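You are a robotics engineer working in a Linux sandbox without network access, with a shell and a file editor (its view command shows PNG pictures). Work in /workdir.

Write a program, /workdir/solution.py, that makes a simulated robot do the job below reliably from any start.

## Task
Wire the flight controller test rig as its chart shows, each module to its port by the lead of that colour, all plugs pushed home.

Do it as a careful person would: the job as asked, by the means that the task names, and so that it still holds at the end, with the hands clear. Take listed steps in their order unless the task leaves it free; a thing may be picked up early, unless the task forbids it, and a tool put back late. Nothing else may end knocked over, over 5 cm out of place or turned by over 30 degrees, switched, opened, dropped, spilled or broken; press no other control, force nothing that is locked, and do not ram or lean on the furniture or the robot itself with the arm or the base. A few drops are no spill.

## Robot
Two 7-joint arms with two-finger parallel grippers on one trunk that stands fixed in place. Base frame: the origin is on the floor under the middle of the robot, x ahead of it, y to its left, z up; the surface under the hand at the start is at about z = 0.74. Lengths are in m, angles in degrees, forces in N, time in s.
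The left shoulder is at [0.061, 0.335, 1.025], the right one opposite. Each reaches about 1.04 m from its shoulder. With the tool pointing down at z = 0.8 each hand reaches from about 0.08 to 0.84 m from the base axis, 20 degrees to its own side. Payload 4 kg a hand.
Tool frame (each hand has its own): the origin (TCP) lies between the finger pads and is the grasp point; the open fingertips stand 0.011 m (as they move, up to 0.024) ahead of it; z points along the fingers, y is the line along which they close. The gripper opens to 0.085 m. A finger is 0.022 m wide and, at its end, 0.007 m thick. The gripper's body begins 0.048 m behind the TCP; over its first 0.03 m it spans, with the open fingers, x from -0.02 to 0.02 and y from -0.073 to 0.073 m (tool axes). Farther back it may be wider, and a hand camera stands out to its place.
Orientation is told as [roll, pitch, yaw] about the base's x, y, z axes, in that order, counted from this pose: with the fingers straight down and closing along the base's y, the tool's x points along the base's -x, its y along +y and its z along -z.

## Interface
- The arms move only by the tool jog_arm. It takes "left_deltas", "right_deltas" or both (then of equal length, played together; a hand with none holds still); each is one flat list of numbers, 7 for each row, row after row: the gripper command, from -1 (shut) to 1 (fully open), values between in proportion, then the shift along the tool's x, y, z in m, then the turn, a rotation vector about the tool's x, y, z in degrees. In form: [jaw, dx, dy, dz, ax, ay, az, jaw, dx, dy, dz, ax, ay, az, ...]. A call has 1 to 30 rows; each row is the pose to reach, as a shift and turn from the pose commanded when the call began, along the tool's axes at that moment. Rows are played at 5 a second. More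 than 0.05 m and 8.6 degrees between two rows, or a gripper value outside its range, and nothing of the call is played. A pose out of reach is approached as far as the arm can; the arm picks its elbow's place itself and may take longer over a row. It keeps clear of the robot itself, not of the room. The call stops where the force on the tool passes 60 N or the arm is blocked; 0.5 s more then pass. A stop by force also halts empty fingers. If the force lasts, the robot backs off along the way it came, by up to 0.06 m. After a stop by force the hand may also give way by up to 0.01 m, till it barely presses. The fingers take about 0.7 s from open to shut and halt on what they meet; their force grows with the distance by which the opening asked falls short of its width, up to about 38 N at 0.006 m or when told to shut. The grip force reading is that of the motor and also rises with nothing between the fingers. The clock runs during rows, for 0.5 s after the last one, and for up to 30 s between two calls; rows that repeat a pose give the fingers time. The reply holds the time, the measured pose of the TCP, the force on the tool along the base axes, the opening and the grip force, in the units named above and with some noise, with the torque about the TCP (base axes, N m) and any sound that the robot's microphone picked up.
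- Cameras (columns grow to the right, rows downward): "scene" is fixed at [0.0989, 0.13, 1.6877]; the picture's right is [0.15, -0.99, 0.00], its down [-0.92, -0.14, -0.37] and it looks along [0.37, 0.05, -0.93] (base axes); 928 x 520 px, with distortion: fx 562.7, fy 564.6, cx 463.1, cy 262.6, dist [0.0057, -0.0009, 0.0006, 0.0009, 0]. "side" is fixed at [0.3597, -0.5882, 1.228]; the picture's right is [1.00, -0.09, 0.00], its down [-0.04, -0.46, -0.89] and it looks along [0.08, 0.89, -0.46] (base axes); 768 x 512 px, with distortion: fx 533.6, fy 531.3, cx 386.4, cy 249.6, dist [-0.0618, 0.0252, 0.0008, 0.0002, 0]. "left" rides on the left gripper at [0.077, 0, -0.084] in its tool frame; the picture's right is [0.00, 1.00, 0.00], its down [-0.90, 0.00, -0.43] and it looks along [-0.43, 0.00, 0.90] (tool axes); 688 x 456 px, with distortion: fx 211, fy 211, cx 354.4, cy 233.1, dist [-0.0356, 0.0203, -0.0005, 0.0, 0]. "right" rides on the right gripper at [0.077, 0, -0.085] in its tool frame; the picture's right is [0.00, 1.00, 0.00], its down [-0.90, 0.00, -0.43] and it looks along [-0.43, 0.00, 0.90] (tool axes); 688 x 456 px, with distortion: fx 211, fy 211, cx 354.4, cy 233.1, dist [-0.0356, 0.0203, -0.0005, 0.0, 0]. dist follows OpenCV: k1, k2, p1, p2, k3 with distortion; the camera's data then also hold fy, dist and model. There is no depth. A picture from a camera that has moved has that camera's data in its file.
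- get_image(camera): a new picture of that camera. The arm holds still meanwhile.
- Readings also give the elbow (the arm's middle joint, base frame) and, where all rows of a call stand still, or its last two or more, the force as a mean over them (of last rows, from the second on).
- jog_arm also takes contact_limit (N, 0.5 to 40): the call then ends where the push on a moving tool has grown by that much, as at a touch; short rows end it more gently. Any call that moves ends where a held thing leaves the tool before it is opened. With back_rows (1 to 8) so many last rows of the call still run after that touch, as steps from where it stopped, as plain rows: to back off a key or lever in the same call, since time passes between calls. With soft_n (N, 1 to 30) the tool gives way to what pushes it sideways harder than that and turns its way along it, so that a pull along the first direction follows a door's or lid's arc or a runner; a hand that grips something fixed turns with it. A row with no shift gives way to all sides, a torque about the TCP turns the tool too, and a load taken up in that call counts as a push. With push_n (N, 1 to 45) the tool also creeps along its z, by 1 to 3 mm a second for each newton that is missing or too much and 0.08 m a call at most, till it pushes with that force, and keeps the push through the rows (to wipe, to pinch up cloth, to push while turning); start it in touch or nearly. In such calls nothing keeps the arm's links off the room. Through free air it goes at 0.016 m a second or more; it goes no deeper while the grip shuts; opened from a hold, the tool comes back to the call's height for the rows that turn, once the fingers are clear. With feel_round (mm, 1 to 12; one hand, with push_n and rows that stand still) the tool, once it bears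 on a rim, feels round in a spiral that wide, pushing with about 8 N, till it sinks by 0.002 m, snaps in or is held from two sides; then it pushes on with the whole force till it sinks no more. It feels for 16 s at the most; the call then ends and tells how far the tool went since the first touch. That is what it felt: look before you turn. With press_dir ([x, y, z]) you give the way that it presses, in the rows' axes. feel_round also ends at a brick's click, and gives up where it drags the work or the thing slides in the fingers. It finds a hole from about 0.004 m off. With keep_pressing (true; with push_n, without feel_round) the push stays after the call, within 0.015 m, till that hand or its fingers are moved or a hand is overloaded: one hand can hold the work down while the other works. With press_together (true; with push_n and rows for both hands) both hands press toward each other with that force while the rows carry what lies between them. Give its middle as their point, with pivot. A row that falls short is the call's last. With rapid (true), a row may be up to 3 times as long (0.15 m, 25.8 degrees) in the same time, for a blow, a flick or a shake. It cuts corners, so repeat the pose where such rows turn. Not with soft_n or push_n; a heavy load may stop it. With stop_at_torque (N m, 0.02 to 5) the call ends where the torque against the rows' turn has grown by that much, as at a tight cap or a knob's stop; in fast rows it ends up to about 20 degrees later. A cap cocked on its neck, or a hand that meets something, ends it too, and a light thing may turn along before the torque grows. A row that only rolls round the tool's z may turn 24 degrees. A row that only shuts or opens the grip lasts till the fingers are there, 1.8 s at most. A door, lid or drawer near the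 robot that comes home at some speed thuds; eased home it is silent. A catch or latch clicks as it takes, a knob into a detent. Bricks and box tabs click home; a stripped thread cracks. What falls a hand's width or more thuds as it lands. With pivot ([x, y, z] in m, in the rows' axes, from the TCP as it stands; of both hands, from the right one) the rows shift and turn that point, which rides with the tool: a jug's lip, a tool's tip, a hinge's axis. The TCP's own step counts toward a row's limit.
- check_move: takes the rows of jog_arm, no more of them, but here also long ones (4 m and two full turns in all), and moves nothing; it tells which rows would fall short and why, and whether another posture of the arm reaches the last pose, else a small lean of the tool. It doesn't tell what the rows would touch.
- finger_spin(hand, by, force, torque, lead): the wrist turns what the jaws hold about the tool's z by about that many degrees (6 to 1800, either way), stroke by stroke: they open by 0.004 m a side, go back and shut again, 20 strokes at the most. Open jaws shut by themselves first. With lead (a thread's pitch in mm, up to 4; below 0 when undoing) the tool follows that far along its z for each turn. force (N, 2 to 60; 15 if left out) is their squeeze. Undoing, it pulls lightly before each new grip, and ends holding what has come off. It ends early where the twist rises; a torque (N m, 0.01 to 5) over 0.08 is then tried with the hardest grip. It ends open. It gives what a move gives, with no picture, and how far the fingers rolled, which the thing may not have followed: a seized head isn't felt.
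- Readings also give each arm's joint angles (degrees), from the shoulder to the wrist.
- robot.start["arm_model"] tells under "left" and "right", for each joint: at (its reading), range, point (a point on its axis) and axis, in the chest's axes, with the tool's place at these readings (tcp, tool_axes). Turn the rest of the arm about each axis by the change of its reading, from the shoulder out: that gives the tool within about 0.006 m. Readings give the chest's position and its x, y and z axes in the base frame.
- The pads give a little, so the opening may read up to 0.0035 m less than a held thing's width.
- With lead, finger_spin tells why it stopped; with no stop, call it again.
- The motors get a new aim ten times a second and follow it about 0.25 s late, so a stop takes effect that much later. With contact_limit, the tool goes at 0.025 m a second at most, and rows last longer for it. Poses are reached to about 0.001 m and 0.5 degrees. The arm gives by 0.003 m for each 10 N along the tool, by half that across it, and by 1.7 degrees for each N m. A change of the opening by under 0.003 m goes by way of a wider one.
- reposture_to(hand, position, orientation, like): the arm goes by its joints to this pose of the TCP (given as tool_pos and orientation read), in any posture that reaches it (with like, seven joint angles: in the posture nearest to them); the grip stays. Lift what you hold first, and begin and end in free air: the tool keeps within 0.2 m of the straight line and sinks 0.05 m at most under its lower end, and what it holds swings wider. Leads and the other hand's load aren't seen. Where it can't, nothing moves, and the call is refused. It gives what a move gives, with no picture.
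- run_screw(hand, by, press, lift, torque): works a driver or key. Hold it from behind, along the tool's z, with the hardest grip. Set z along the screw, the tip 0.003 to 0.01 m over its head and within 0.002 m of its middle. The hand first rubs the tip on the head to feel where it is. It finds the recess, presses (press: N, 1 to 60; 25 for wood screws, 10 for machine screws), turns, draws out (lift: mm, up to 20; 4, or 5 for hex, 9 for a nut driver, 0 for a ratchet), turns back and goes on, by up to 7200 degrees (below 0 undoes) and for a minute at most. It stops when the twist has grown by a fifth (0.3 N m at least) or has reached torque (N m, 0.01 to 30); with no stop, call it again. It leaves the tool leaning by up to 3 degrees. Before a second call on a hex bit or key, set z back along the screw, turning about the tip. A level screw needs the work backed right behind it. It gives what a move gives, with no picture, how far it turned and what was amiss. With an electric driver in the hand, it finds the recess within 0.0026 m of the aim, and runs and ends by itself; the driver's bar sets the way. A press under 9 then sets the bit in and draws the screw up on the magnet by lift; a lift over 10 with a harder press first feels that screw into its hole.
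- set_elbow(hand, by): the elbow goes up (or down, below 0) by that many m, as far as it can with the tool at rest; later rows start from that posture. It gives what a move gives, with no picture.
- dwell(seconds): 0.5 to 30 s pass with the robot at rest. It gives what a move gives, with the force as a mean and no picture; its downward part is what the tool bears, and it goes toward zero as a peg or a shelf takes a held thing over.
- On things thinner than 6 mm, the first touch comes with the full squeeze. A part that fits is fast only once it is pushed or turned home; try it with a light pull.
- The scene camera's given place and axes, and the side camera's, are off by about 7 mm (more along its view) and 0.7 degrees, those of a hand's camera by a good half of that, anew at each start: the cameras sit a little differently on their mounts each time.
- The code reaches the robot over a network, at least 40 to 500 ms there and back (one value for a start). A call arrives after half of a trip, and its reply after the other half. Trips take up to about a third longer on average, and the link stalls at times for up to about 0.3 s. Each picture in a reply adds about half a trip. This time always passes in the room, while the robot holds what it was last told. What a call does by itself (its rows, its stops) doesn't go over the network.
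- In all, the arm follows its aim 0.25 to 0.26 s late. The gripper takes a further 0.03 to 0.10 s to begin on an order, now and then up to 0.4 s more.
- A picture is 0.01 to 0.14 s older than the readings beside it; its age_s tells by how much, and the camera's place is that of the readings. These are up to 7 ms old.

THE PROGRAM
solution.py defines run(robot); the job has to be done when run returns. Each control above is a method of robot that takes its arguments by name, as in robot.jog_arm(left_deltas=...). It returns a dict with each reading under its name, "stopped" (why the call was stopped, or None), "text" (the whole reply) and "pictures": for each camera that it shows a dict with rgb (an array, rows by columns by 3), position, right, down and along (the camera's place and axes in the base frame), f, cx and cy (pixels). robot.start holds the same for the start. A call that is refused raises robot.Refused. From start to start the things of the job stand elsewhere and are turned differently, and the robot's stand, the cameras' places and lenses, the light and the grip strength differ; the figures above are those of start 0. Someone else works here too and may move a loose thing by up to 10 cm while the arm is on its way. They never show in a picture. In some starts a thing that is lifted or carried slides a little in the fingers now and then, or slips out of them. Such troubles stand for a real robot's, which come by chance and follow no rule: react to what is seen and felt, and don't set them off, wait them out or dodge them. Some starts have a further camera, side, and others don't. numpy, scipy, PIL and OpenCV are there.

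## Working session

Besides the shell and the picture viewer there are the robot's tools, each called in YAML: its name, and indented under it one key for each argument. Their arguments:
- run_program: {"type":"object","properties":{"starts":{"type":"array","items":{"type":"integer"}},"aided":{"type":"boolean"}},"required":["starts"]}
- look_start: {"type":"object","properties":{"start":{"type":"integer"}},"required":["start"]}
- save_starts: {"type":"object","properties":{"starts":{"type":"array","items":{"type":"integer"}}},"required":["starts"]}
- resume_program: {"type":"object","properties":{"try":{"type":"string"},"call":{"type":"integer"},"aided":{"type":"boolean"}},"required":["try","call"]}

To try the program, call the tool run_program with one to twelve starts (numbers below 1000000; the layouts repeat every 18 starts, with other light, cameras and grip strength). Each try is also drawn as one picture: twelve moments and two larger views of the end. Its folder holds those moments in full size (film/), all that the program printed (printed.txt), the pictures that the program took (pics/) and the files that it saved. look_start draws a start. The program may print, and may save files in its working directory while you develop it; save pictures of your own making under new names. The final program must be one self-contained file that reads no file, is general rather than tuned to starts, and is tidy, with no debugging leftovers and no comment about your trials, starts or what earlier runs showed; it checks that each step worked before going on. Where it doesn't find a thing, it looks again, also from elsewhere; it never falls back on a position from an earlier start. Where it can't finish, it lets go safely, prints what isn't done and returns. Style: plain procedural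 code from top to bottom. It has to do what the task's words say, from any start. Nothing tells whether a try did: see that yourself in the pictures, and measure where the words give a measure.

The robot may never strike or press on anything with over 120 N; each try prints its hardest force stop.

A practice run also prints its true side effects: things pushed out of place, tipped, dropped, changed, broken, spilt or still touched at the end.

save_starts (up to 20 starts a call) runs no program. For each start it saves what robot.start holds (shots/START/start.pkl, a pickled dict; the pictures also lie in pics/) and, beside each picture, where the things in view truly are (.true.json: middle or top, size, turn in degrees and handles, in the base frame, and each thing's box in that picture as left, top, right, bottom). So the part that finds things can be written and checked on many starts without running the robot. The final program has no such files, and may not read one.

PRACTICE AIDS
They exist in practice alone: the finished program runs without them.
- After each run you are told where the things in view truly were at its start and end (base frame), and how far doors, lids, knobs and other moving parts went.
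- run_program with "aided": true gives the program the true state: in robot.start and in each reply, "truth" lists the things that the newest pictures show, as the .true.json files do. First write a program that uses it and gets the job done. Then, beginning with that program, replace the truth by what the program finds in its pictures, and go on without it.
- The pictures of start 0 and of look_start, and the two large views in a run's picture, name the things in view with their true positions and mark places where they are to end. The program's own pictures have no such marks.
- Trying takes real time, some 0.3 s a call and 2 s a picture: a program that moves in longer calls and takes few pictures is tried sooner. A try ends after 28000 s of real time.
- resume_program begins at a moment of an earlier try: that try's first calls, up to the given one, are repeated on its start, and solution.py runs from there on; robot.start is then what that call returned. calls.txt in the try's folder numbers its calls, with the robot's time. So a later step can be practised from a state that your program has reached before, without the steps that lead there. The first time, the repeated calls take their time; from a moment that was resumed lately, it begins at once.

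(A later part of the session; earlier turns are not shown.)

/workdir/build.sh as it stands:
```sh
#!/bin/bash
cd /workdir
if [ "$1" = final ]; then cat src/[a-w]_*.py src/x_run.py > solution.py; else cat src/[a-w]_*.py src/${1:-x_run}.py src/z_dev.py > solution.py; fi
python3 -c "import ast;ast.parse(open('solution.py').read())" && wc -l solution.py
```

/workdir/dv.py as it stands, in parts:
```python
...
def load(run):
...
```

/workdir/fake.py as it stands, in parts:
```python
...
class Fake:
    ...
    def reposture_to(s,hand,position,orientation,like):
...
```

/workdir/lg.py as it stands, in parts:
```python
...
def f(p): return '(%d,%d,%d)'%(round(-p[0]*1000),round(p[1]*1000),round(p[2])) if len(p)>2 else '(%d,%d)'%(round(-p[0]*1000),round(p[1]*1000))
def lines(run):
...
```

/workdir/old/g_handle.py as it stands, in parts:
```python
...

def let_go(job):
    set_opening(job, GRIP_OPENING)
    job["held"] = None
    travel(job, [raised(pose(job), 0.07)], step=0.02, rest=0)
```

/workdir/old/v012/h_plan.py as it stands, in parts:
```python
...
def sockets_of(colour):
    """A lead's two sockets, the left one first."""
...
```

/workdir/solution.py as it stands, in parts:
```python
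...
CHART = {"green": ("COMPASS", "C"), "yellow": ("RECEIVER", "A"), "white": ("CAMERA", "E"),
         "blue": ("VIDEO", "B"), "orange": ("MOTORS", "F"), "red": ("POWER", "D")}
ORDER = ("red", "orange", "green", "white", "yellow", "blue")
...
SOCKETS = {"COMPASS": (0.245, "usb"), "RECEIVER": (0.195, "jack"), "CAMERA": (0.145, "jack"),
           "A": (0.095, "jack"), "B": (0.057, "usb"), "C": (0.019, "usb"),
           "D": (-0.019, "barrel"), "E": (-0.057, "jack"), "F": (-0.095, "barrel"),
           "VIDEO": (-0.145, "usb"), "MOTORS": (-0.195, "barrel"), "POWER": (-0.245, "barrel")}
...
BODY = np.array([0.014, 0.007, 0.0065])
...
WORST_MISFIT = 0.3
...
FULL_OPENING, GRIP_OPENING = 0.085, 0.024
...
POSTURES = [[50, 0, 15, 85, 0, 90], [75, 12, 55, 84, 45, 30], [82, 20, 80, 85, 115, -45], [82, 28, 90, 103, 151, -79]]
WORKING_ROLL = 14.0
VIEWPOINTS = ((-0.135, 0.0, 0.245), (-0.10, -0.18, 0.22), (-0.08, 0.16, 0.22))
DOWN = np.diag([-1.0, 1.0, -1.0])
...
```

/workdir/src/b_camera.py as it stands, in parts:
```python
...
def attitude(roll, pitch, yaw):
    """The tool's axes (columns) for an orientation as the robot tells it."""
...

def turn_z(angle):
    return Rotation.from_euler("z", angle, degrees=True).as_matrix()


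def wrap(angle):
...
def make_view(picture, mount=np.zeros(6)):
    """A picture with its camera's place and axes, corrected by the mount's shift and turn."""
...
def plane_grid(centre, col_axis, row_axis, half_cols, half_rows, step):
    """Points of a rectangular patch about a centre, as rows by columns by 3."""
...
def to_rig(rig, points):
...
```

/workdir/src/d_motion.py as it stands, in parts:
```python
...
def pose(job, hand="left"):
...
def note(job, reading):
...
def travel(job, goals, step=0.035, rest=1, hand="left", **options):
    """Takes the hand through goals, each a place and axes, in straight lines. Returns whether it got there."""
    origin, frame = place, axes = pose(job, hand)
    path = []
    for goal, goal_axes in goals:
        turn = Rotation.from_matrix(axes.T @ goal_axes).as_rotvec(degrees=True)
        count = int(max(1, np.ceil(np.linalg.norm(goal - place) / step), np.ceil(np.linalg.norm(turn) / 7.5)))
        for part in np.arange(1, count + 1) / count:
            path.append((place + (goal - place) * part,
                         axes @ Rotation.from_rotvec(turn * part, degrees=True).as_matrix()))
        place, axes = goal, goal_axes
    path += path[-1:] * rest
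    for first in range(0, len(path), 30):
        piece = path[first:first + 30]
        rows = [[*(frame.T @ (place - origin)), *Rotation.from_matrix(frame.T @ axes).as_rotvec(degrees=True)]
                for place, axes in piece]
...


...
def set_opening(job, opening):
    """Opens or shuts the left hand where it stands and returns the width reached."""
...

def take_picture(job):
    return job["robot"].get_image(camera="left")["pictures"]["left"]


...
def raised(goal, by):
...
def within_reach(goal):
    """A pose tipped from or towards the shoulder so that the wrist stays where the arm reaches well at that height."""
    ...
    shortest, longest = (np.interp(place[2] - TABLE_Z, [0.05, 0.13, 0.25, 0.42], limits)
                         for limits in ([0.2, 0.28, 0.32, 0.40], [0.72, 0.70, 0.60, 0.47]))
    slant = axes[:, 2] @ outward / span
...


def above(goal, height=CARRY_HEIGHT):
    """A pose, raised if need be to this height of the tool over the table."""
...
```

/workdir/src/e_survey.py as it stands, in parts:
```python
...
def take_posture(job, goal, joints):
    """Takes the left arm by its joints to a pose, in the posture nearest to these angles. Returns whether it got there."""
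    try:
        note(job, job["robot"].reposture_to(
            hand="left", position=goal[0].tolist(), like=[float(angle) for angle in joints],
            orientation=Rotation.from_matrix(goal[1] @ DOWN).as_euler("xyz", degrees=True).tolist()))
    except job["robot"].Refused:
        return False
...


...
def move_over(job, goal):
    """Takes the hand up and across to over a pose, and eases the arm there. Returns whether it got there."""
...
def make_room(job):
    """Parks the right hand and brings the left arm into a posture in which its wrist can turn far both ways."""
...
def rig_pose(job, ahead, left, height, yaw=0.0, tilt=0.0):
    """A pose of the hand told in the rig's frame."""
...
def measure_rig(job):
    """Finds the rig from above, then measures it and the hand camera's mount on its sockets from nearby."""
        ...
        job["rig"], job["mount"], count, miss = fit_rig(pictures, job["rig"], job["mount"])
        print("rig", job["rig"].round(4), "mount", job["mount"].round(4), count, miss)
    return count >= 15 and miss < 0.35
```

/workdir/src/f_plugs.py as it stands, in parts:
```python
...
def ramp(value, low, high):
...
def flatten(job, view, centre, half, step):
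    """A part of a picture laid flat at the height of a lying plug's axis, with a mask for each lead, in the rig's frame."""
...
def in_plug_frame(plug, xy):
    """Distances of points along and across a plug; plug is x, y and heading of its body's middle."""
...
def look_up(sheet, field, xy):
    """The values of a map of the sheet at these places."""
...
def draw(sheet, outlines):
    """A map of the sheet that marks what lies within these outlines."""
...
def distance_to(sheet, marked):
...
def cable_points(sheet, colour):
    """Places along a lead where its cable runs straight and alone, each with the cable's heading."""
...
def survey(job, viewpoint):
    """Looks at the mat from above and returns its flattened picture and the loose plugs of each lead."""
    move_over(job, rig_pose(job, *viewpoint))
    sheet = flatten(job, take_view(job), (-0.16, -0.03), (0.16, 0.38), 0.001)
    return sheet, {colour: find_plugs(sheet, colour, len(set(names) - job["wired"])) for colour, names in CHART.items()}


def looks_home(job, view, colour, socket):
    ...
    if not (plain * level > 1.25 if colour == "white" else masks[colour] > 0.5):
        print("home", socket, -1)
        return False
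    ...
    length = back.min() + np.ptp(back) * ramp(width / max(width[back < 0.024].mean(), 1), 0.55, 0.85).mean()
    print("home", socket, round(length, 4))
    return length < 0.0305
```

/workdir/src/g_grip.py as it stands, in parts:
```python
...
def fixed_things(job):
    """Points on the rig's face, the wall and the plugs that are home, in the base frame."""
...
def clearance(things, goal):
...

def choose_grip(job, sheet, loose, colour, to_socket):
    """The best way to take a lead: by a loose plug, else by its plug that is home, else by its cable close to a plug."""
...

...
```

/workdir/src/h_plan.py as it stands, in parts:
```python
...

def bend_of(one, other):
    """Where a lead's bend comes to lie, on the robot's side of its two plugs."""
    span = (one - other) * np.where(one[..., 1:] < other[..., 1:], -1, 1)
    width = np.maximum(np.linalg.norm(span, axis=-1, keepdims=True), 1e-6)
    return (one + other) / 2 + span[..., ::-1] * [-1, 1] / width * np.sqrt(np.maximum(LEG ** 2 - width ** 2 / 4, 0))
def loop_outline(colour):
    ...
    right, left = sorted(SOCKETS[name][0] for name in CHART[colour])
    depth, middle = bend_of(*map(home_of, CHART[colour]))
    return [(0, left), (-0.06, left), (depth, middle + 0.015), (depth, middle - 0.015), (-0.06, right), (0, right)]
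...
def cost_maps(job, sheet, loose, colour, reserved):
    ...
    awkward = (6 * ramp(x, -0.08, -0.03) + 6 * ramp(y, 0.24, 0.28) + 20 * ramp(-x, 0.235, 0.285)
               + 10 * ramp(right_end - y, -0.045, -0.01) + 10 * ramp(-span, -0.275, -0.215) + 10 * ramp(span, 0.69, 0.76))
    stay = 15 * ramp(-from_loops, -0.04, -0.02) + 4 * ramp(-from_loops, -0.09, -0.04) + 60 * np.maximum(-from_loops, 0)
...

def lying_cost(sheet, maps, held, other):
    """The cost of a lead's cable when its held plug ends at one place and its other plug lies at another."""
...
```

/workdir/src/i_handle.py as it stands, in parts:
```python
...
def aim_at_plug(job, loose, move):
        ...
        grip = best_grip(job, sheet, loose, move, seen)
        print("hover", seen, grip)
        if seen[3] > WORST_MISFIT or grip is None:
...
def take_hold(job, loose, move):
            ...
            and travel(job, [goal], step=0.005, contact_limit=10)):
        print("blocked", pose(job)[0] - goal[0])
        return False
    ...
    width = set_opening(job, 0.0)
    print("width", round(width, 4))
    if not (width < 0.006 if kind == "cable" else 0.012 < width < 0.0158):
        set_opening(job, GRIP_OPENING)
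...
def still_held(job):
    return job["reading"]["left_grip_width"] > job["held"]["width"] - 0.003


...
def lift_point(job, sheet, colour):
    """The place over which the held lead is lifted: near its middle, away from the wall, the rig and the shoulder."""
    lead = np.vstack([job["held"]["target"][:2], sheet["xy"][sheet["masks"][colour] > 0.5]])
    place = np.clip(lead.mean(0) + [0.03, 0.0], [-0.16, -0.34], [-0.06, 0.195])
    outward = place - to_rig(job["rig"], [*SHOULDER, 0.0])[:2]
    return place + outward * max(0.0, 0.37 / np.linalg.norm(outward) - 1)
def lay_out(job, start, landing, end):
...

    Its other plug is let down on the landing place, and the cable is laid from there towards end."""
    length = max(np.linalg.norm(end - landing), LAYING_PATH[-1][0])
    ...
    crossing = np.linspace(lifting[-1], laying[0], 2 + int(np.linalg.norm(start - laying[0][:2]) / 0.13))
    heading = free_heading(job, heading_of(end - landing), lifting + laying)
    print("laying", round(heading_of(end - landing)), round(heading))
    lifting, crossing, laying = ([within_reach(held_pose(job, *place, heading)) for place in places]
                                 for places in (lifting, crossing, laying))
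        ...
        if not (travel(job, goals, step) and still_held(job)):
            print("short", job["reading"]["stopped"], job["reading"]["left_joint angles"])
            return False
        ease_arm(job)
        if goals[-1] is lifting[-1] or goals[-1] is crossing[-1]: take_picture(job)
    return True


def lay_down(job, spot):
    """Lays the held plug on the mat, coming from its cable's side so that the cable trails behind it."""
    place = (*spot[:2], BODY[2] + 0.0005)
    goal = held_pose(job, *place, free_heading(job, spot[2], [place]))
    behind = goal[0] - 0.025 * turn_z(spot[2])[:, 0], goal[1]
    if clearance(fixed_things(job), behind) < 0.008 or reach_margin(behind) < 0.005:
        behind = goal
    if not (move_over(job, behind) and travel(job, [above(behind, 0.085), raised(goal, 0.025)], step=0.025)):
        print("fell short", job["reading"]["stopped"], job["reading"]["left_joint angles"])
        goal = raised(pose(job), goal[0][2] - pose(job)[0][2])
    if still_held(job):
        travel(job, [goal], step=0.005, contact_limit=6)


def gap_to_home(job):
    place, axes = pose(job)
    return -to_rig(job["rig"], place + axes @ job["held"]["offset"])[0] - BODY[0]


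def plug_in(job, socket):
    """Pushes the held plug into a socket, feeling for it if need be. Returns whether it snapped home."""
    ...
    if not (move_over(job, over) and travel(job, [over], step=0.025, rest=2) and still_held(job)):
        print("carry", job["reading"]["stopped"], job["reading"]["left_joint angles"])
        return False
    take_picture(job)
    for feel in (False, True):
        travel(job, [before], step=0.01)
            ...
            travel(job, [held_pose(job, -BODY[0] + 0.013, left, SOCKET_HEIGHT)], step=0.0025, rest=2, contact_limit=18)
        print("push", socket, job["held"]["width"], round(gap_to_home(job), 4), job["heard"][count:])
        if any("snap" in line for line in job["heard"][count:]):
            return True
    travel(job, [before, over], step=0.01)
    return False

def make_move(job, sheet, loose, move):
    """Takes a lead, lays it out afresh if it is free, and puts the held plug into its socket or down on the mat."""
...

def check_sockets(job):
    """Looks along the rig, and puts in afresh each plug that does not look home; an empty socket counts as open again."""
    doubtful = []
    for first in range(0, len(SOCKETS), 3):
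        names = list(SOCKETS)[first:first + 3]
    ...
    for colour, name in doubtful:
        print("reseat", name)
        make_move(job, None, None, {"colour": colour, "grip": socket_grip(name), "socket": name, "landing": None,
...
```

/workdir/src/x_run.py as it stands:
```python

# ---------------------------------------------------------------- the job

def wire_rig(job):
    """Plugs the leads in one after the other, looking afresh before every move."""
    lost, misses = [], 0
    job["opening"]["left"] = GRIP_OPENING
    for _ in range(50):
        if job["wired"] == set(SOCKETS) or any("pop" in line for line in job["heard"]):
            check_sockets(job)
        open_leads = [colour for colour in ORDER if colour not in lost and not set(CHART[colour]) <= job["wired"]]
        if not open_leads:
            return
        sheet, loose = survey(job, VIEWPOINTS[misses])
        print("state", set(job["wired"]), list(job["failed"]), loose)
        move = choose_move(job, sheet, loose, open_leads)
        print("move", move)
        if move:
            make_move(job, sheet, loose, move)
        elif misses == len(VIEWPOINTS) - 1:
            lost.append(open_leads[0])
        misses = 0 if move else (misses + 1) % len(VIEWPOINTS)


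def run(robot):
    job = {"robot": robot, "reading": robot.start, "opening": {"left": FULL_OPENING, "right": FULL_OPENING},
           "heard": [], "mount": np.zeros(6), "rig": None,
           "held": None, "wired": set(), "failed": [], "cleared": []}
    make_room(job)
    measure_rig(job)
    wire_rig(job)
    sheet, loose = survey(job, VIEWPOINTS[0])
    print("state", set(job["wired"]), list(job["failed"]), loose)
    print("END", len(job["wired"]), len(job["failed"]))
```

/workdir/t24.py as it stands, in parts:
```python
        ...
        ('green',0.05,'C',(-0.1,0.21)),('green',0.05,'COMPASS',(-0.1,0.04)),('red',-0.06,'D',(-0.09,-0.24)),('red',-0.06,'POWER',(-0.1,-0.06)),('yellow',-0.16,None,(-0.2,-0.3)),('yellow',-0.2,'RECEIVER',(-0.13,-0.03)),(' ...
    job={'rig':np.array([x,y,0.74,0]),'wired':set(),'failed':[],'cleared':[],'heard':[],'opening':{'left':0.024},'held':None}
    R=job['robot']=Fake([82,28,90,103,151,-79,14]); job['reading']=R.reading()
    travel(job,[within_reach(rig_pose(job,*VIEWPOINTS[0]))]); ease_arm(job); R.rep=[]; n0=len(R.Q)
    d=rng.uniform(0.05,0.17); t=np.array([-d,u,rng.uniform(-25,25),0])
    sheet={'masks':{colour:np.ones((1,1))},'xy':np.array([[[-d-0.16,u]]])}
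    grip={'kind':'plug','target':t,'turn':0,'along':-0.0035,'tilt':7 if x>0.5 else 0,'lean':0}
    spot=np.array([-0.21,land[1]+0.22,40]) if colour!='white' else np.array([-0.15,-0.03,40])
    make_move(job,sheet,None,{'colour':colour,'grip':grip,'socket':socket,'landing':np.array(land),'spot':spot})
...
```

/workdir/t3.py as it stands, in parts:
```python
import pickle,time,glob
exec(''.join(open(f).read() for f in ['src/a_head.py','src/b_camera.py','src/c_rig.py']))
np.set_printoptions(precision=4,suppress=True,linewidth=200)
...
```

```bash
cd /workdir && python3 - <<'E'
import re
def sub(path,a,b,n=1):
    s=open(path).read(); assert a in s,(path,a); open(path,'w').write(s.replace(a,b) if n==0 else s.replace(a,b,n))

sub('src/b_camera.py','''def turn_z(angle):''','''def orientation_of(axes):
    return Rotation.from_matrix(axes @ DOWN).as_euler("xyz", degrees=True)


def turn_z(angle):''')
sub('src/d_motion.py','''    """Takes the hand through goals, each a place and axes, in straight lines. Returns whether it got there."""
''','''    """Takes the hand through goals, each a place and axes, in straight lines. Returns whether it got there.

    It always turns by way of the forward heading, so that the wrist is not wound up."""
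''')
sub('src/d_motion.py','''        turn = Rotation.from_matrix(axes.T @ goal_axes).as_rotvec(degrees=True)
        count = int(max(1, np.ceil(np.linalg.norm(goal - place) / step), np.ceil(np.linalg.norm(turn) / 7.5)))
        for part in np.arange(1, count + 1) / count:
            path.append((place + (goal - place) * part,
                         axes @ Rotation.from_rotvec(turn * part, degrees=True).as_matrix()))
''','''        angles = orientation_of(axes)
        turn = orientation_of(goal_axes) - angles
        count = int(np.ceil(max(1, np.linalg.norm(goal - place) / step, np.abs(turn).sum() / 8)))
        path += [(place + (goal - place) * part, attitude(*(angles + turn * part))) for part in np.arange(1, count + 1) / count]
''')
sub('src/d_motion.py','''    for first in range(0, len(path), 30):
        piece = path[first:first + 30]
''','''    for first in range(0, len(path), 22):
        piece = path[first:first + 22]
''')
sub('src/d_motion.py','[0.2, 0.28, 0.32, 0.40]','[0.245, 0.28, 0.32, 0.40]')
sub('src/e_survey.py','''        note(job, job["robot"].reposture_to(
            hand="left", position=goal[0].tolist(), like=[float(angle) for angle in joints],
            orientation=Rotation.from_matrix(goal[1] @ DOWN).as_euler("xyz", degrees=True).tolist()))
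''','''        note(job, job["robot"].reposture_to(hand="left", position=goal[0].tolist(), orientation=orientation_of(goal[1]).tolist(),
                                            like=[float(angle) for angle in joints]))
''')
sub('src/e_survey.py','''        print("rig", job["rig"].round(4), "mount", job["mount"].round(4), count, miss)''','''        print("rig", job["rig"].round(4), "mount", job["mount"].round(4), count, miss)  # dev''')
sub('src/f_plugs.py','''    move_over(job, rig_pose(job, *viewpoint))
''','''    goal = within_reach(rig_pose(job, *viewpoint))
    if not move_over(job, goal):
        travel(job, [above(pose(job), viewpoint[2])])
        take_posture(job, goal, [*POSTURES[-1], WORKING_ROLL])
''')
sub('src/f_plugs.py','print("home", socket, -1)','print("home", socket, -1)  # dev')
sub('src/f_plugs.py','print("home", socket, round(length, 4))','print("home", socket, round(length, 4))  # dev')

s=open('src/g_grip.py').read()
s=s[:s.index('def choose_grip')]+'''def choose_grips(job, sheet, loose, colour, to_socket):
    """The best ways to take a lead: by each loose plug, by its plug that is home, else by its cable close to a plug."""
    failed = [place for other, place in job["failed"] if other == colour]

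    def cheapest(grips):
        for grip in grips:
            setbacks = sum(np.linalg.norm(place - grip["target"][:2]) < 0.03 for place in failed)
            nearest = min((np.linalg.norm(plug[:2] - grip["target"][:2]) for plug in loose[colour]), default=0.0)
            grip["cost"] += 4.5 * setbacks + {"plug": 5 * (to_socket and not can_plug_in(grip)) + 2 * len(failed),
                                              "socket": 9, "cable": 12 + 30 * nearest + len(failed)}[grip["kind"]]
        return sorted(grips, key=lambda grip: grip["cost"])[:1]

    grips = [grip for plug in loose[colour] if plug[3] < WORST_MISFIT
             for grip in cheapest(find_grips(job, sheet, loose, colour, plug, "plug"))]
    home = [name for name in CHART[colour] if name in job["wired"]]
    if home:
        return grips + cheapest([socket_grip(home[0])])
    if all(grip["cost"] > 12 for grip in grips):
        grips += cheapest([grip for point in cable_points(sheet, colour) for grip in find_grips(job, sheet, loose, colour, point, "cable")])
    return grips
'''
open('src/g_grip.py','w').write(s)

s=open('src/h_plan.py').read()
s=s.replace('''def bend_of(one, other):
    """Where a lead's bend comes to lie, on the robot's side of its two plugs."""
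    span = (one - other) * np.where(one[..., 1:] < other[..., 1:], -1, 1)
''','''def sockets_of(colour, side):
    """A lead's two sockets: for side 1 the left one first, for side -1 the right one."""
    return sorted(CHART[colour], key=lambda name: -side * SOCKETS[name][0])


def side_of(job, sheet, loose, colour, grip):
    """1 if a grip takes a lead's left end, -1 for its right one.

    A lead has a lasting bend in its middle, and that stays on the robot's side only as long as the ends keep their sides."""
    ends = [plug[:2] for plug in loose[colour]] + [home_of(name) for name in CHART[colour] if name in job["wired"]]
    ends.sort(key=lambda end: np.linalg.norm(end - grip["target"][:2]))
    chord = [*ends[0], heading_of(ends[1] - ends[0])] if len(ends) == 2 else grip["target"]
    bulge = -in_plug_frame(np.array(chord), middle_of(sheet, colour, grip["target"]))[1]
    if grip["kind"] == "socket":
        bulge -= 0.015 if grip["socket"] == sockets_of(colour, 1)[0] else -0.015
    return 1 if bulge > 0 else -1


def middle_of(sheet, colour, plug):
    return np.vstack([plug[:2], sheet["xy"][sheet["masks"][colour] > 0.5]]).mean(0)


def bend_of(one, other, side):
    """Where a lead's bend comes to lie between its end of this side and its other end."""
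    span = side * (one - other)
''')
s=s.replace('bend_of(*map(home_of, CHART[colour]))','bend_of(*map(home_of, sockets_of(colour, 1)), 1)')
s=s.replace('10 * ramp(-span, -0.275, -0.215)','10 * ramp(-span, -0.285, -0.225)')
s=s[:s.index('def lying_cost')]+'''def lying_cost(sheet, maps, held, other, side):
    """The cost of a lead's cable when its held plug ends at one place and its other plug lies at another."""
    bend, apart = bend_of(held, other, side), np.linalg.norm(held - other, axis=-1)
    cable = sum(along_line(sheet, maps["cable"], end, bend).mean(-1) for end in (held, other))
    beside = side * (held - other)[..., 1]
    return cable + 4 * ramp(-apart, -0.19, -0.13) + 8 * ramp(-beside, -0.11, 0.0) + 1000 * ((apart > 0.26) | (beside < 0))


def landing_cost(job, sheet, maps, colour, side, landing):
    """The cost of landing a lead's other plug at a place while the held one goes into the socket of its side."""
    home, next_home = map(home_of, sockets_of(colour, side))
    bend, last_bend = bend_of(home, landing, side), bend_of(home, next_home, side)
    heading = heading_of(landing - [-0.06, home[1]])
    askew = 3 * ramp(np.abs(heading), 115, 160) + 4 * ramp(-roll_margin(job, landing, heading), -45, -20)
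    swept = np.maximum(*(along_line(sheet, maps["drag"], start, last_bend).max(-1) for start in (bend, (bend + landing) / 2)))
    return look_up(sheet, maps["land"], landing) + lying_cost(sheet, maps, home, landing, side) + askew + swept


def plan_move(job, sheet, loose, maps, colour, grip, to_socket):
    """A lead's move with this grip: into a socket, or out of the way.

    The move has a landing place for the lead's other plug unless that one stays in its socket,
    and a spot at which the held plug is laid down if it does not go in."""
    spots = plane_grid(np.array([-0.165, -0.06]), [0, 1], [1, 0], 0.31, 0.09, 0.015).reshape(-1, 2)
    home = [name for name in CHART[colour] if name in job["wired"] and name != grip.get("socket")]
    if home:
        side, cost, other = 1 if home[0] == sockets_of(colour, -1)[0] else -1, np.zeros(1), home_of(home[0])
    else:
        side = side_of(job, sheet, loose, colour, grip)
        cost = landing_cost(job, sheet, maps, colour, side, spots) if to_socket else look_up(sheet, maps["land"], spots) + (
            look_up(sheet, maps["lie"], spots) + lying_cost(sheet, maps, spots[None], spots[:, None], side)).min(1)
        other = spots[cost.argmin()]
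    unmoved = to_socket * (np.linalg.norm(spots - grip["target"][:2], axis=-1) < 0.04)
    spot = spots[(look_up(sheet, maps["lie"], spots) + lying_cost(sheet, maps, spots, other, side) + 100 * unmoved).argmin()]
    in_the_way = look_up(sheet, maps["stay"], np.array([plug[:2] for plug in loose[colour]]).reshape(-1, 2)).sum()
    return {"colour": colour, "grip": grip, "side": side, "socket": sockets_of(colour, side)[0] if to_socket else None,
            "landing": None if home else other, "spot": np.array([*spot, wrap(heading_of(spot - other) - 90 * side)]),
            "cost": float(cost.min() + grip["cost"]),
            "gain": float(in_the_way - look_up(sheet, maps["stay"], np.array([spot, other])).sum())}


def plan_moves(job, sheet, loose, colour, reserved):
    """The moves that can be made with a lead: into a socket, or out of the way if loops are reserved."""
    maps = cost_maps(job, sheet, loose, colour, reserved)
    return [plan_move(job, sheet, loose, maps, colour, grip, not reserved)
            for grip in choose_grips(job, sheet, loose, colour, not reserved)]


def choose_move(job, sheet, loose, open_leads):
    """The next move: loose leads are taken out from where the first open lead's loop will lie, then that lead is plugged in."""
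    room = distance_to(sheet, draw(sheet, [loop_outline(open_leads[0])]))
    moves = [move for rank, other in enumerate(open_leads)
             if rank and job["moved"].count(other) < 4 and not job["wired"] & set(CHART[other])
             and any(look_up(sheet, room, plug[:2]) < 0.025 for plug in loose[other])
             for move in plan_moves(job, sheet, loose, other, open_leads[:rank]) if move["gain"] > 5]
    return min(moves or plan_moves(job, sheet, loose, open_leads[0], []), key=lambda move: move["cost"], default=None)
'''
open('src/h_plan.py','w').write(s)

p='src/i_handle.py'
sub(p,'print("hover", seen, grip)','print("hover", seen, grip)  # dev')
sub(p,'print("blocked", pose(job)[0] - goal[0])','print("blocked", pose(job)[0] - goal[0])  # dev')
sub(p,'print("width", round(width, 4))','print("width", round(width, 4))  # dev')
sub(p,'width < 0.006 if kind','0.001 < width < 0.006 if kind')
sub(p,'''    return job["reading"]["left_grip_width"] > job["held"]["width"] - 0.003
''','''    return job["reading"]["left_grip_width"] > 0.6 * job["held"]["width"]


def on_its_side(job):
    """Whether the fingers hold a plug by its flat faces, which are a little closer together than its sides."""
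    return job["held"]["kind"] != "cable" and job["held"]["width"] < 0.01355
''')
sub(p,'''    lead = np.vstack([job["held"]["target"][:2], sheet["xy"][sheet["masks"][colour] > 0.5]])
    place = np.clip(lead.mean(0) + [0.03, 0.0], [-0.16, -0.34], [-0.06, 0.195])
''','''    place = np.clip(middle_of(sheet, colour, job["held"]["target"]) + [0.03, 0.0], [-0.16, -0.34], [-0.06, 0.195])
''')
sub(p,'''    Its other plug is let down on the landing place, and the cable is laid from there towards end."""''','''    Its other plug is let down on the landing place, and the cable is laid from there towards end. A plug that is
    held on its side is turned across that way, so that the other one comes to lie flat."""''')
sub(p,'''    heading = free_heading(job, heading_of(end - landing), lifting + laying)
    print("laying", round(heading_of(end - landing)), round(heading))
''','''    way = heading_of(end - landing)
    heading = free_heading(job, way - np.sign(way) * (85 if on_its_side(job) else 15), lifting + laying)
    print("laying", round(way), round(heading))  # dev
''')
sub(p,'print("short", job["reading"]["stopped"], job["reading"]["left_joint angles"])','print("short", job["reading"]["stopped"], job["reading"]["left_joint angles"])  # dev')
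sub(p,'''        if goals[-1] is lifting[-1] or goals[-1] is crossing[-1]: take_picture(job)
''','')
s=open(p).read()
a,b=s.index('def lay_down'),s.index('def gap_to_home')
s=s[:a]+'''def lay_down(job, spot):
    """Lays the held plug on the mat, coming in low from its cable's side so that the bend falls flat behind it."""
    place = (*spot[:2], BODY[2] + 0.0005)
    goal = within_reach(held_pose(job, *place, free_heading(job, spot[2], [place])))
    for back in (0.045, 0.025, 0.0):
        behind = within_reach(raised((goal[0] - back * turn_z(spot[2])[:, 0], goal[1]), 0.04))
        if clearance(fixed_things(job), behind) > 0.008 and reach_margin(behind) > 0.01:
            break
    if not (move_over(job, behind) and travel(job, [behind, raised(goal, 0.025)], step=0.02)):
        print("fell short", job["reading"]["stopped"], job["reading"]["left_joint angles"])  # dev
        goal = raised(pose(job), goal[0][2] - pose(job)[0][2])
    if still_held(job):
        travel(job, [goal], step=0.005, contact_limit=6)


'''+s[b:]
s=s.replace('print("carry", job["reading"]["stopped"], job["reading"]["left_joint angles"])','print("carry", job["reading"]["stopped"], job["reading"]["left_joint angles"])  # dev')
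s=s.replace('''    take_picture(job)
    for feel''','''    for feel''')
s=s.replace('''job["heard"][count:])
        if any("snap" in line for line in job["heard"][count:]):
            return True
''','''job["heard"][count:])  # dev
        if any("snap" in line for line in job["heard"][count:]):
            return True
    travel(job, [before], step=0.01); take_picture(job)  # dev
''')
s=s.replace('''def gap_to_home(job):
    place, axes = pose(job)
    return -to_rig(job["rig"], place + axes @ job["held"]["offset"])[0] - BODY[0]


''','')
s=s.replace('round(gap_to_home(job), 4)','round(-to_rig(job["rig"], pose(job)[0] + pose(job)[1] @ job["held"]["offset"])[0] - BODY[0], 4)')
a,b=s.index('def make_move'),s.index('def check_sockets')
s=s[:a]+'''def let_go(job):
    set_opening(job, GRIP_OPENING)
    job["held"] = None


def make_move(job, sheet, loose, move):
    """Takes a lead, lays it out afresh if it is free, and puts the held plug into its socket or down on the mat."""
    colour, socket, spot = move["colour"], move["socket"], move["spot"]
    job["wired"].discard(move["grip"].get("socket"))
    if not take_hold(job, loose, move):
        job["failed"].append((colour, move["grip"]["target"][:2]))
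        return let_go(job)
    unfit = on_its_side(job) and SOCKETS[CHART[colour][0]][1] == "usb" and job["held"]["kind"] == "plug"
    ready = socket is not None and can_plug_in(job["held"]) and not unfit
    if move["landing"] is not None:
        end = np.array([-0.06, SOCKETS[socket][0]]) if ready else spot[:2] - 0.03 * turn_z(spot[2])[:2, 0]
        ready = lay_out(job, lift_point(job, sheet, colour), move["landing"], end) and ready
        job["failed"] = [failure for failure in job["failed"] if failure[0] != colour]
    if ready and plug_in(job, socket):
        job["wired"].add(socket)
    elif still_held(job):
        lay_down(job, spot)
        job["failed"] += [(colour, spot[:2])] * (2 if unfit else socket is not None)
    let_go(job)


'''+s[b:]
s=s.replace('print("reseat", name)','print("reseat", name)  # dev')
open(p,'w').write(s)

open('src/x_run.py','w').write('''

# ---------------------------------------------------------------- the job

def wire_rig(job):
    """Plugs the leads in one after the other, looking afresh before every move."""
    lost, misses, checks = [], 0, 0
    while True:
        if len(job["moved"]) > 40: return  # dev
        if (job["wired"] == set(SOCKETS) or any("pop" in line for line in job["heard"])) and checks < 8:
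            checks += 1
            if not check_sockets(job):
                continue
        open_leads = [colour for colour in ORDER if not set(CHART[colour]) <= job["wired"]
                      and colour not in lost and job["moved"].count(colour) < 20]
        if not open_leads:
            return
        sheet, loose = survey(job, VIEWPOINTS[misses])
        print("state", set(job["wired"]), list(job["failed"]), loose)  # dev
        move = choose_move(job, sheet, loose, open_leads)
        print("move", move)  # dev
        if move:
            job["moved"].append(move["colour"])
            make_move(job, sheet, loose, move)
        elif misses == len(VIEWPOINTS) - 1:
            lost.append(open_leads[0])
        misses = 0 if move else (misses + 1) % len(VIEWPOINTS)


def withdraw(job):
    """Puts down what the hand still holds and takes it clear of the leads."""
    if job["held"]:
        lay_down(job, np.array([-0.12, to_rig(job["rig"], pose(job)[0])[1].clip(-0.24, 0.24), 0.0]))
        let_go(job)
    move_over(job, rig_pose(job, *VIEWPOINTS[0]))


def run(robot):
    job = {"robot": robot, "reading": robot.start, "opening": {"left": FULL_OPENING, "right": FULL_OPENING},
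           "heard": [], "mount": np.zeros(6), "rig": None, "held": None, "wired": set(), "failed": [], "moved": []}
    if not make_room(job):
        print("Nothing is wired: the arms could not be brought into place.")
        return
    if not any(measure_rig(job) for _ in range(3)):
        print("Nothing is wired: the rig was not found.")
        return
    let_go(job)
    try:
        wire_rig(job)
    except robot.Refused as refusal:
        print("A move was refused:", refusal)
    withdraw(job)
    print("state", set(job["wired"]), list(job["failed"]), survey(job, VIEWPOINTS[0])[1])  # dev
    print("END", len(job["wired"]), len(job["moved"]))  # dev
    for colour, names in CHART.items():
        if not set(names) <= job["wired"]:
            print(f"Not done: the {colour} lead from {names[0]} to port {names[1]}.")
''')
sub(p,'''an empty socket counts as open again."""''','''an empty socket counts as open again.

    Returns whether all looked well."""''')
s=open(p).read()
s+='''    return not doubtful
'''
open(p,'w').write(s)
open('build.sh','w').write('''#!/bin/bash
cd /workdir
if [ "$1" = final ]; then cat src/[a-w]_*.py src/x_run.py | grep -v '# dev$' > solution.py; else cat src/[a-w]_*.py src/${1:-x_run}.py src/z_dev.py > solution.py; fi
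python3 -c "import ast;ast.parse(open('solution.py').read())" && wc -l solution.py
''')
E
./build.sh; tail -25 src/i_handle.py
cat > t28.py <<'E'
from dv import *
from lg import f
for run in sys.argv[1:]:
    L,pics,rig,mount=load(run)
    st={n:kw for n,name,kw,e in L if name=='print' and kw[0]=='state'}
    print(run)
    for p in [p for p in pics if p['n'] in st][:12:2]:
        job={'rig':rig,'mount':mount,'wired':set(st[p['n']][1]),'failed':[],'moved':[]}; v=make_view(p,mount)
        sheet=flatten(job,v,(-0.16,-0.03),(0.16,0.38),0.001); loose=st[p['n']][3]
        op=[c for c in ORDER if not set(CHART[c])<=job['wired']]
        t=time.time(); m=choose_move(job,sheet,loose,op)
        print(' ',p['n'],m['colour'],m['grip']['kind'],f(m['grip']['target'][:3]),[f(q[:2]) for q in loose[m['colour']]],'side',m['side'],m['socket'],f(m['spot']),m['landing'] is not None and f(m['landing']),round(m['cost'],1),round(time.time()-t,1))
E
python3 t28.py 013_start10 013_start17 013_start1
```

```text
1110 solution.py
        job["wired"].add(socket)
    elif still_held(job):
        lay_down(job, spot)
        job["failed"] += [(colour, spot[:2])] * (2 if unfit else socket is not None)
    let_go(job)


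def check_sockets(job):
    """Looks along the rig, and puts in afresh each plug that does not look home; an empty socket counts as open again.

    Returns whether all looked well."""
    doubtful = []
    for first in range(0, len(SOCKETS), 3):
        names = list(SOCKETS)[first:first + 3]
        if job["wired"] & set(names):
            move_over(job, rig_pose(job, 0.0, SOCKETS[names[1]][0], 0.14))
            view = take_view(job)
            doubtful += [(colour, name) for colour in CHART for name in CHART[colour]
                         if name in job["wired"] & set(names) and not looks_home(job, view, colour, name)]
    job["heard"].clear()
    for colour, name in doubtful:
        print("reseat", name)  # dev
        make_move(job, None, None, {"colour": colour, "grip": socket_grip(name), "socket": name, "landing": None,
                                    "spot": np.array([-0.11, SOCKETS[name][0], 0.0])})
    return not doubtful
013_start10
  22 blue plug (90,-235,35) ['(113,-200)', '(90,-235)'] side -1 None (90,-345,48) (225,-225) 2.4 5.2
  68 red plug (137,-21,8) ['(152,-66)', '(137,-21)'] side 1 D (180,45,9) (150,-150) 0.7 0.4
  118 red plug (163,-169,-144) ['(163,-169)'] side -1 POWER (105,-240,-22) False 0.0 0.2
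  166 orange plug (149,21,124) ['(149,21)'] side 1 F (105,15,23) False 0.0 0.2
  214 green plug (71,48,-64) ['(71,48)', '(45,72)'] side -1 C (135,45,-9) (105,240) 0.8 0.5
  259 white plug (147,-168,-113) ['(147,-168)', '(199,35)'] side 1 CAMERA (150,195,4) (135,-45) 0.0 0.3
013_start17
  22 blue plug (72,-254,-24) ['(72,-254)', '(89,-292)'] side 1 None (225,-30,7) (195,-285) 1.4 3.8
  68 red plug (44,-68,9) ['(44,-68)', '(37,-109)'] side 1 D (90,-15,-8) (120,-240) 2.7 0.2
  114 orange plug (123,144,30) ['(123,144)', '(101,108)'] side 1 F (180,-60,8) (150,-285) 2.3 0.2
  164 white plug (64,276,20) ['(49,237)', '(64,276)'] side 1 None (150,240,-3) (165,-15) 3.3 1.9
  211 green plug (118,9,-77) ['(120,209)', '(118,9)'] side -1 C (105,-30,4) (120,210) 0.0 0.3
  270 green plug (132,224,77) ['(132,224)'] side 1 COMPASS (90,195,23) False 0.0 0.2
013_start1
  22 blue plug (61,-192,17) ['(61,-192)', '(49,-232)'] side 1 None (225,-15,3) (210,-270) 1.1 4.7
  69 red plug (46,-23,5) ['(42,-65)', '(46,-23)'] side 1 D (210,-60,27) (135,-210) 0.0 0.3
  118 orange plug (59,229,15) ['(49,189)', '(59,229)'] side 1 F (180,-45,12) (135,-255) 2.6 0.3
  184 orange plug (185,-210,-57) ['(185,-210)'] side -1 MOTORS (150,-255,-40) False 0.0 0.2
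  230 green plug (93,26,-129) ['(93,26)'] side -1 C (105,75,-28) False 5.0 0.2
  264 white plug (195,136,-1) ['(196,94)', '(195,136)'] side 1 CAMERA (195,90,23) (120,-90) 0.2 0.3
```

```bash
cd /workdir && python3 - <<'E'
s=open('t24.py').read()
s=s.replace("'cleared':[]","'moved':[]").replace("spot=np.array([-0.21,land[1]+0.22,40]) if colour!='white' else np.array([-0.15,-0.03,40])","spot=np.array([-0.225,land[1]+0.25,5]) if colour!='white' else np.array([-0.15,-0.03,5])")
s=s.replace("rng.uniform(-25,25)","rng.uniform(-120,120)")
open('t24.py','w').write(s)
E
sed -i 's/^dv.take_picture=.*/dv.take_picture=lambda job:None/' fake.py; time python3 t24.py 2>&1 | grep -E "layout|!|\[.0|Error|line|^\(" | cut -c1-200
```

```text
layout 0.4975 0.255
  white E sw -58..-18 wall [0.23 0.08]  !j7=175@hov0 
  white None sw -57..-13 wall [0.32 0.1 ]  !j1=101@lay15 
  green C sw -59..-14 wall [0.35 0.16]  !j7=175@hov0 
  green COMPASS sw -78..-15 wall [0.29 0.1 ]  !j7=175@tak0 
  yellow None sw -66..1 wall [0.27 0.34]  !j1=116@lay15 !j2=1@lay15 !j4=145@lay0 !j5=175@lay15 ['0.007@[0.25 0.15 0.94]']
  blue VIDEO sw -61..-18 wall [0.34 0.34]  !j1=105@lay10 
layout 0.4975 0.155
  orange F sw -68..-25 wall [0.31 0.19]  !j6=115@lay11 
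  red D sw -62..-26 wall [0.3  0.34]  !j1=102@lay20 
  yellow None sw -75..-11 wall [0.28 0.34]  !j1=106@lay15 
layout 0.6475 0.155
  white CAMERA sw -81..-23 wall [0.2  0.04]  !j7=171@tak0 
layout 0.6475 0.255
('move_over', 'cross') 87 [43.785  0.025]
('lay_out', 0.025) 30 [58.072  0.037]
('lay_out', 'cross') 38 [39.077  0.009]
('lay_out', 0.015) 25 [25.637  0.01 ]
('lay_out', 0.02) 6 [19.818  0.004]
real	0m49.599s
user	0m42.832s
sys	0m0.180s
```

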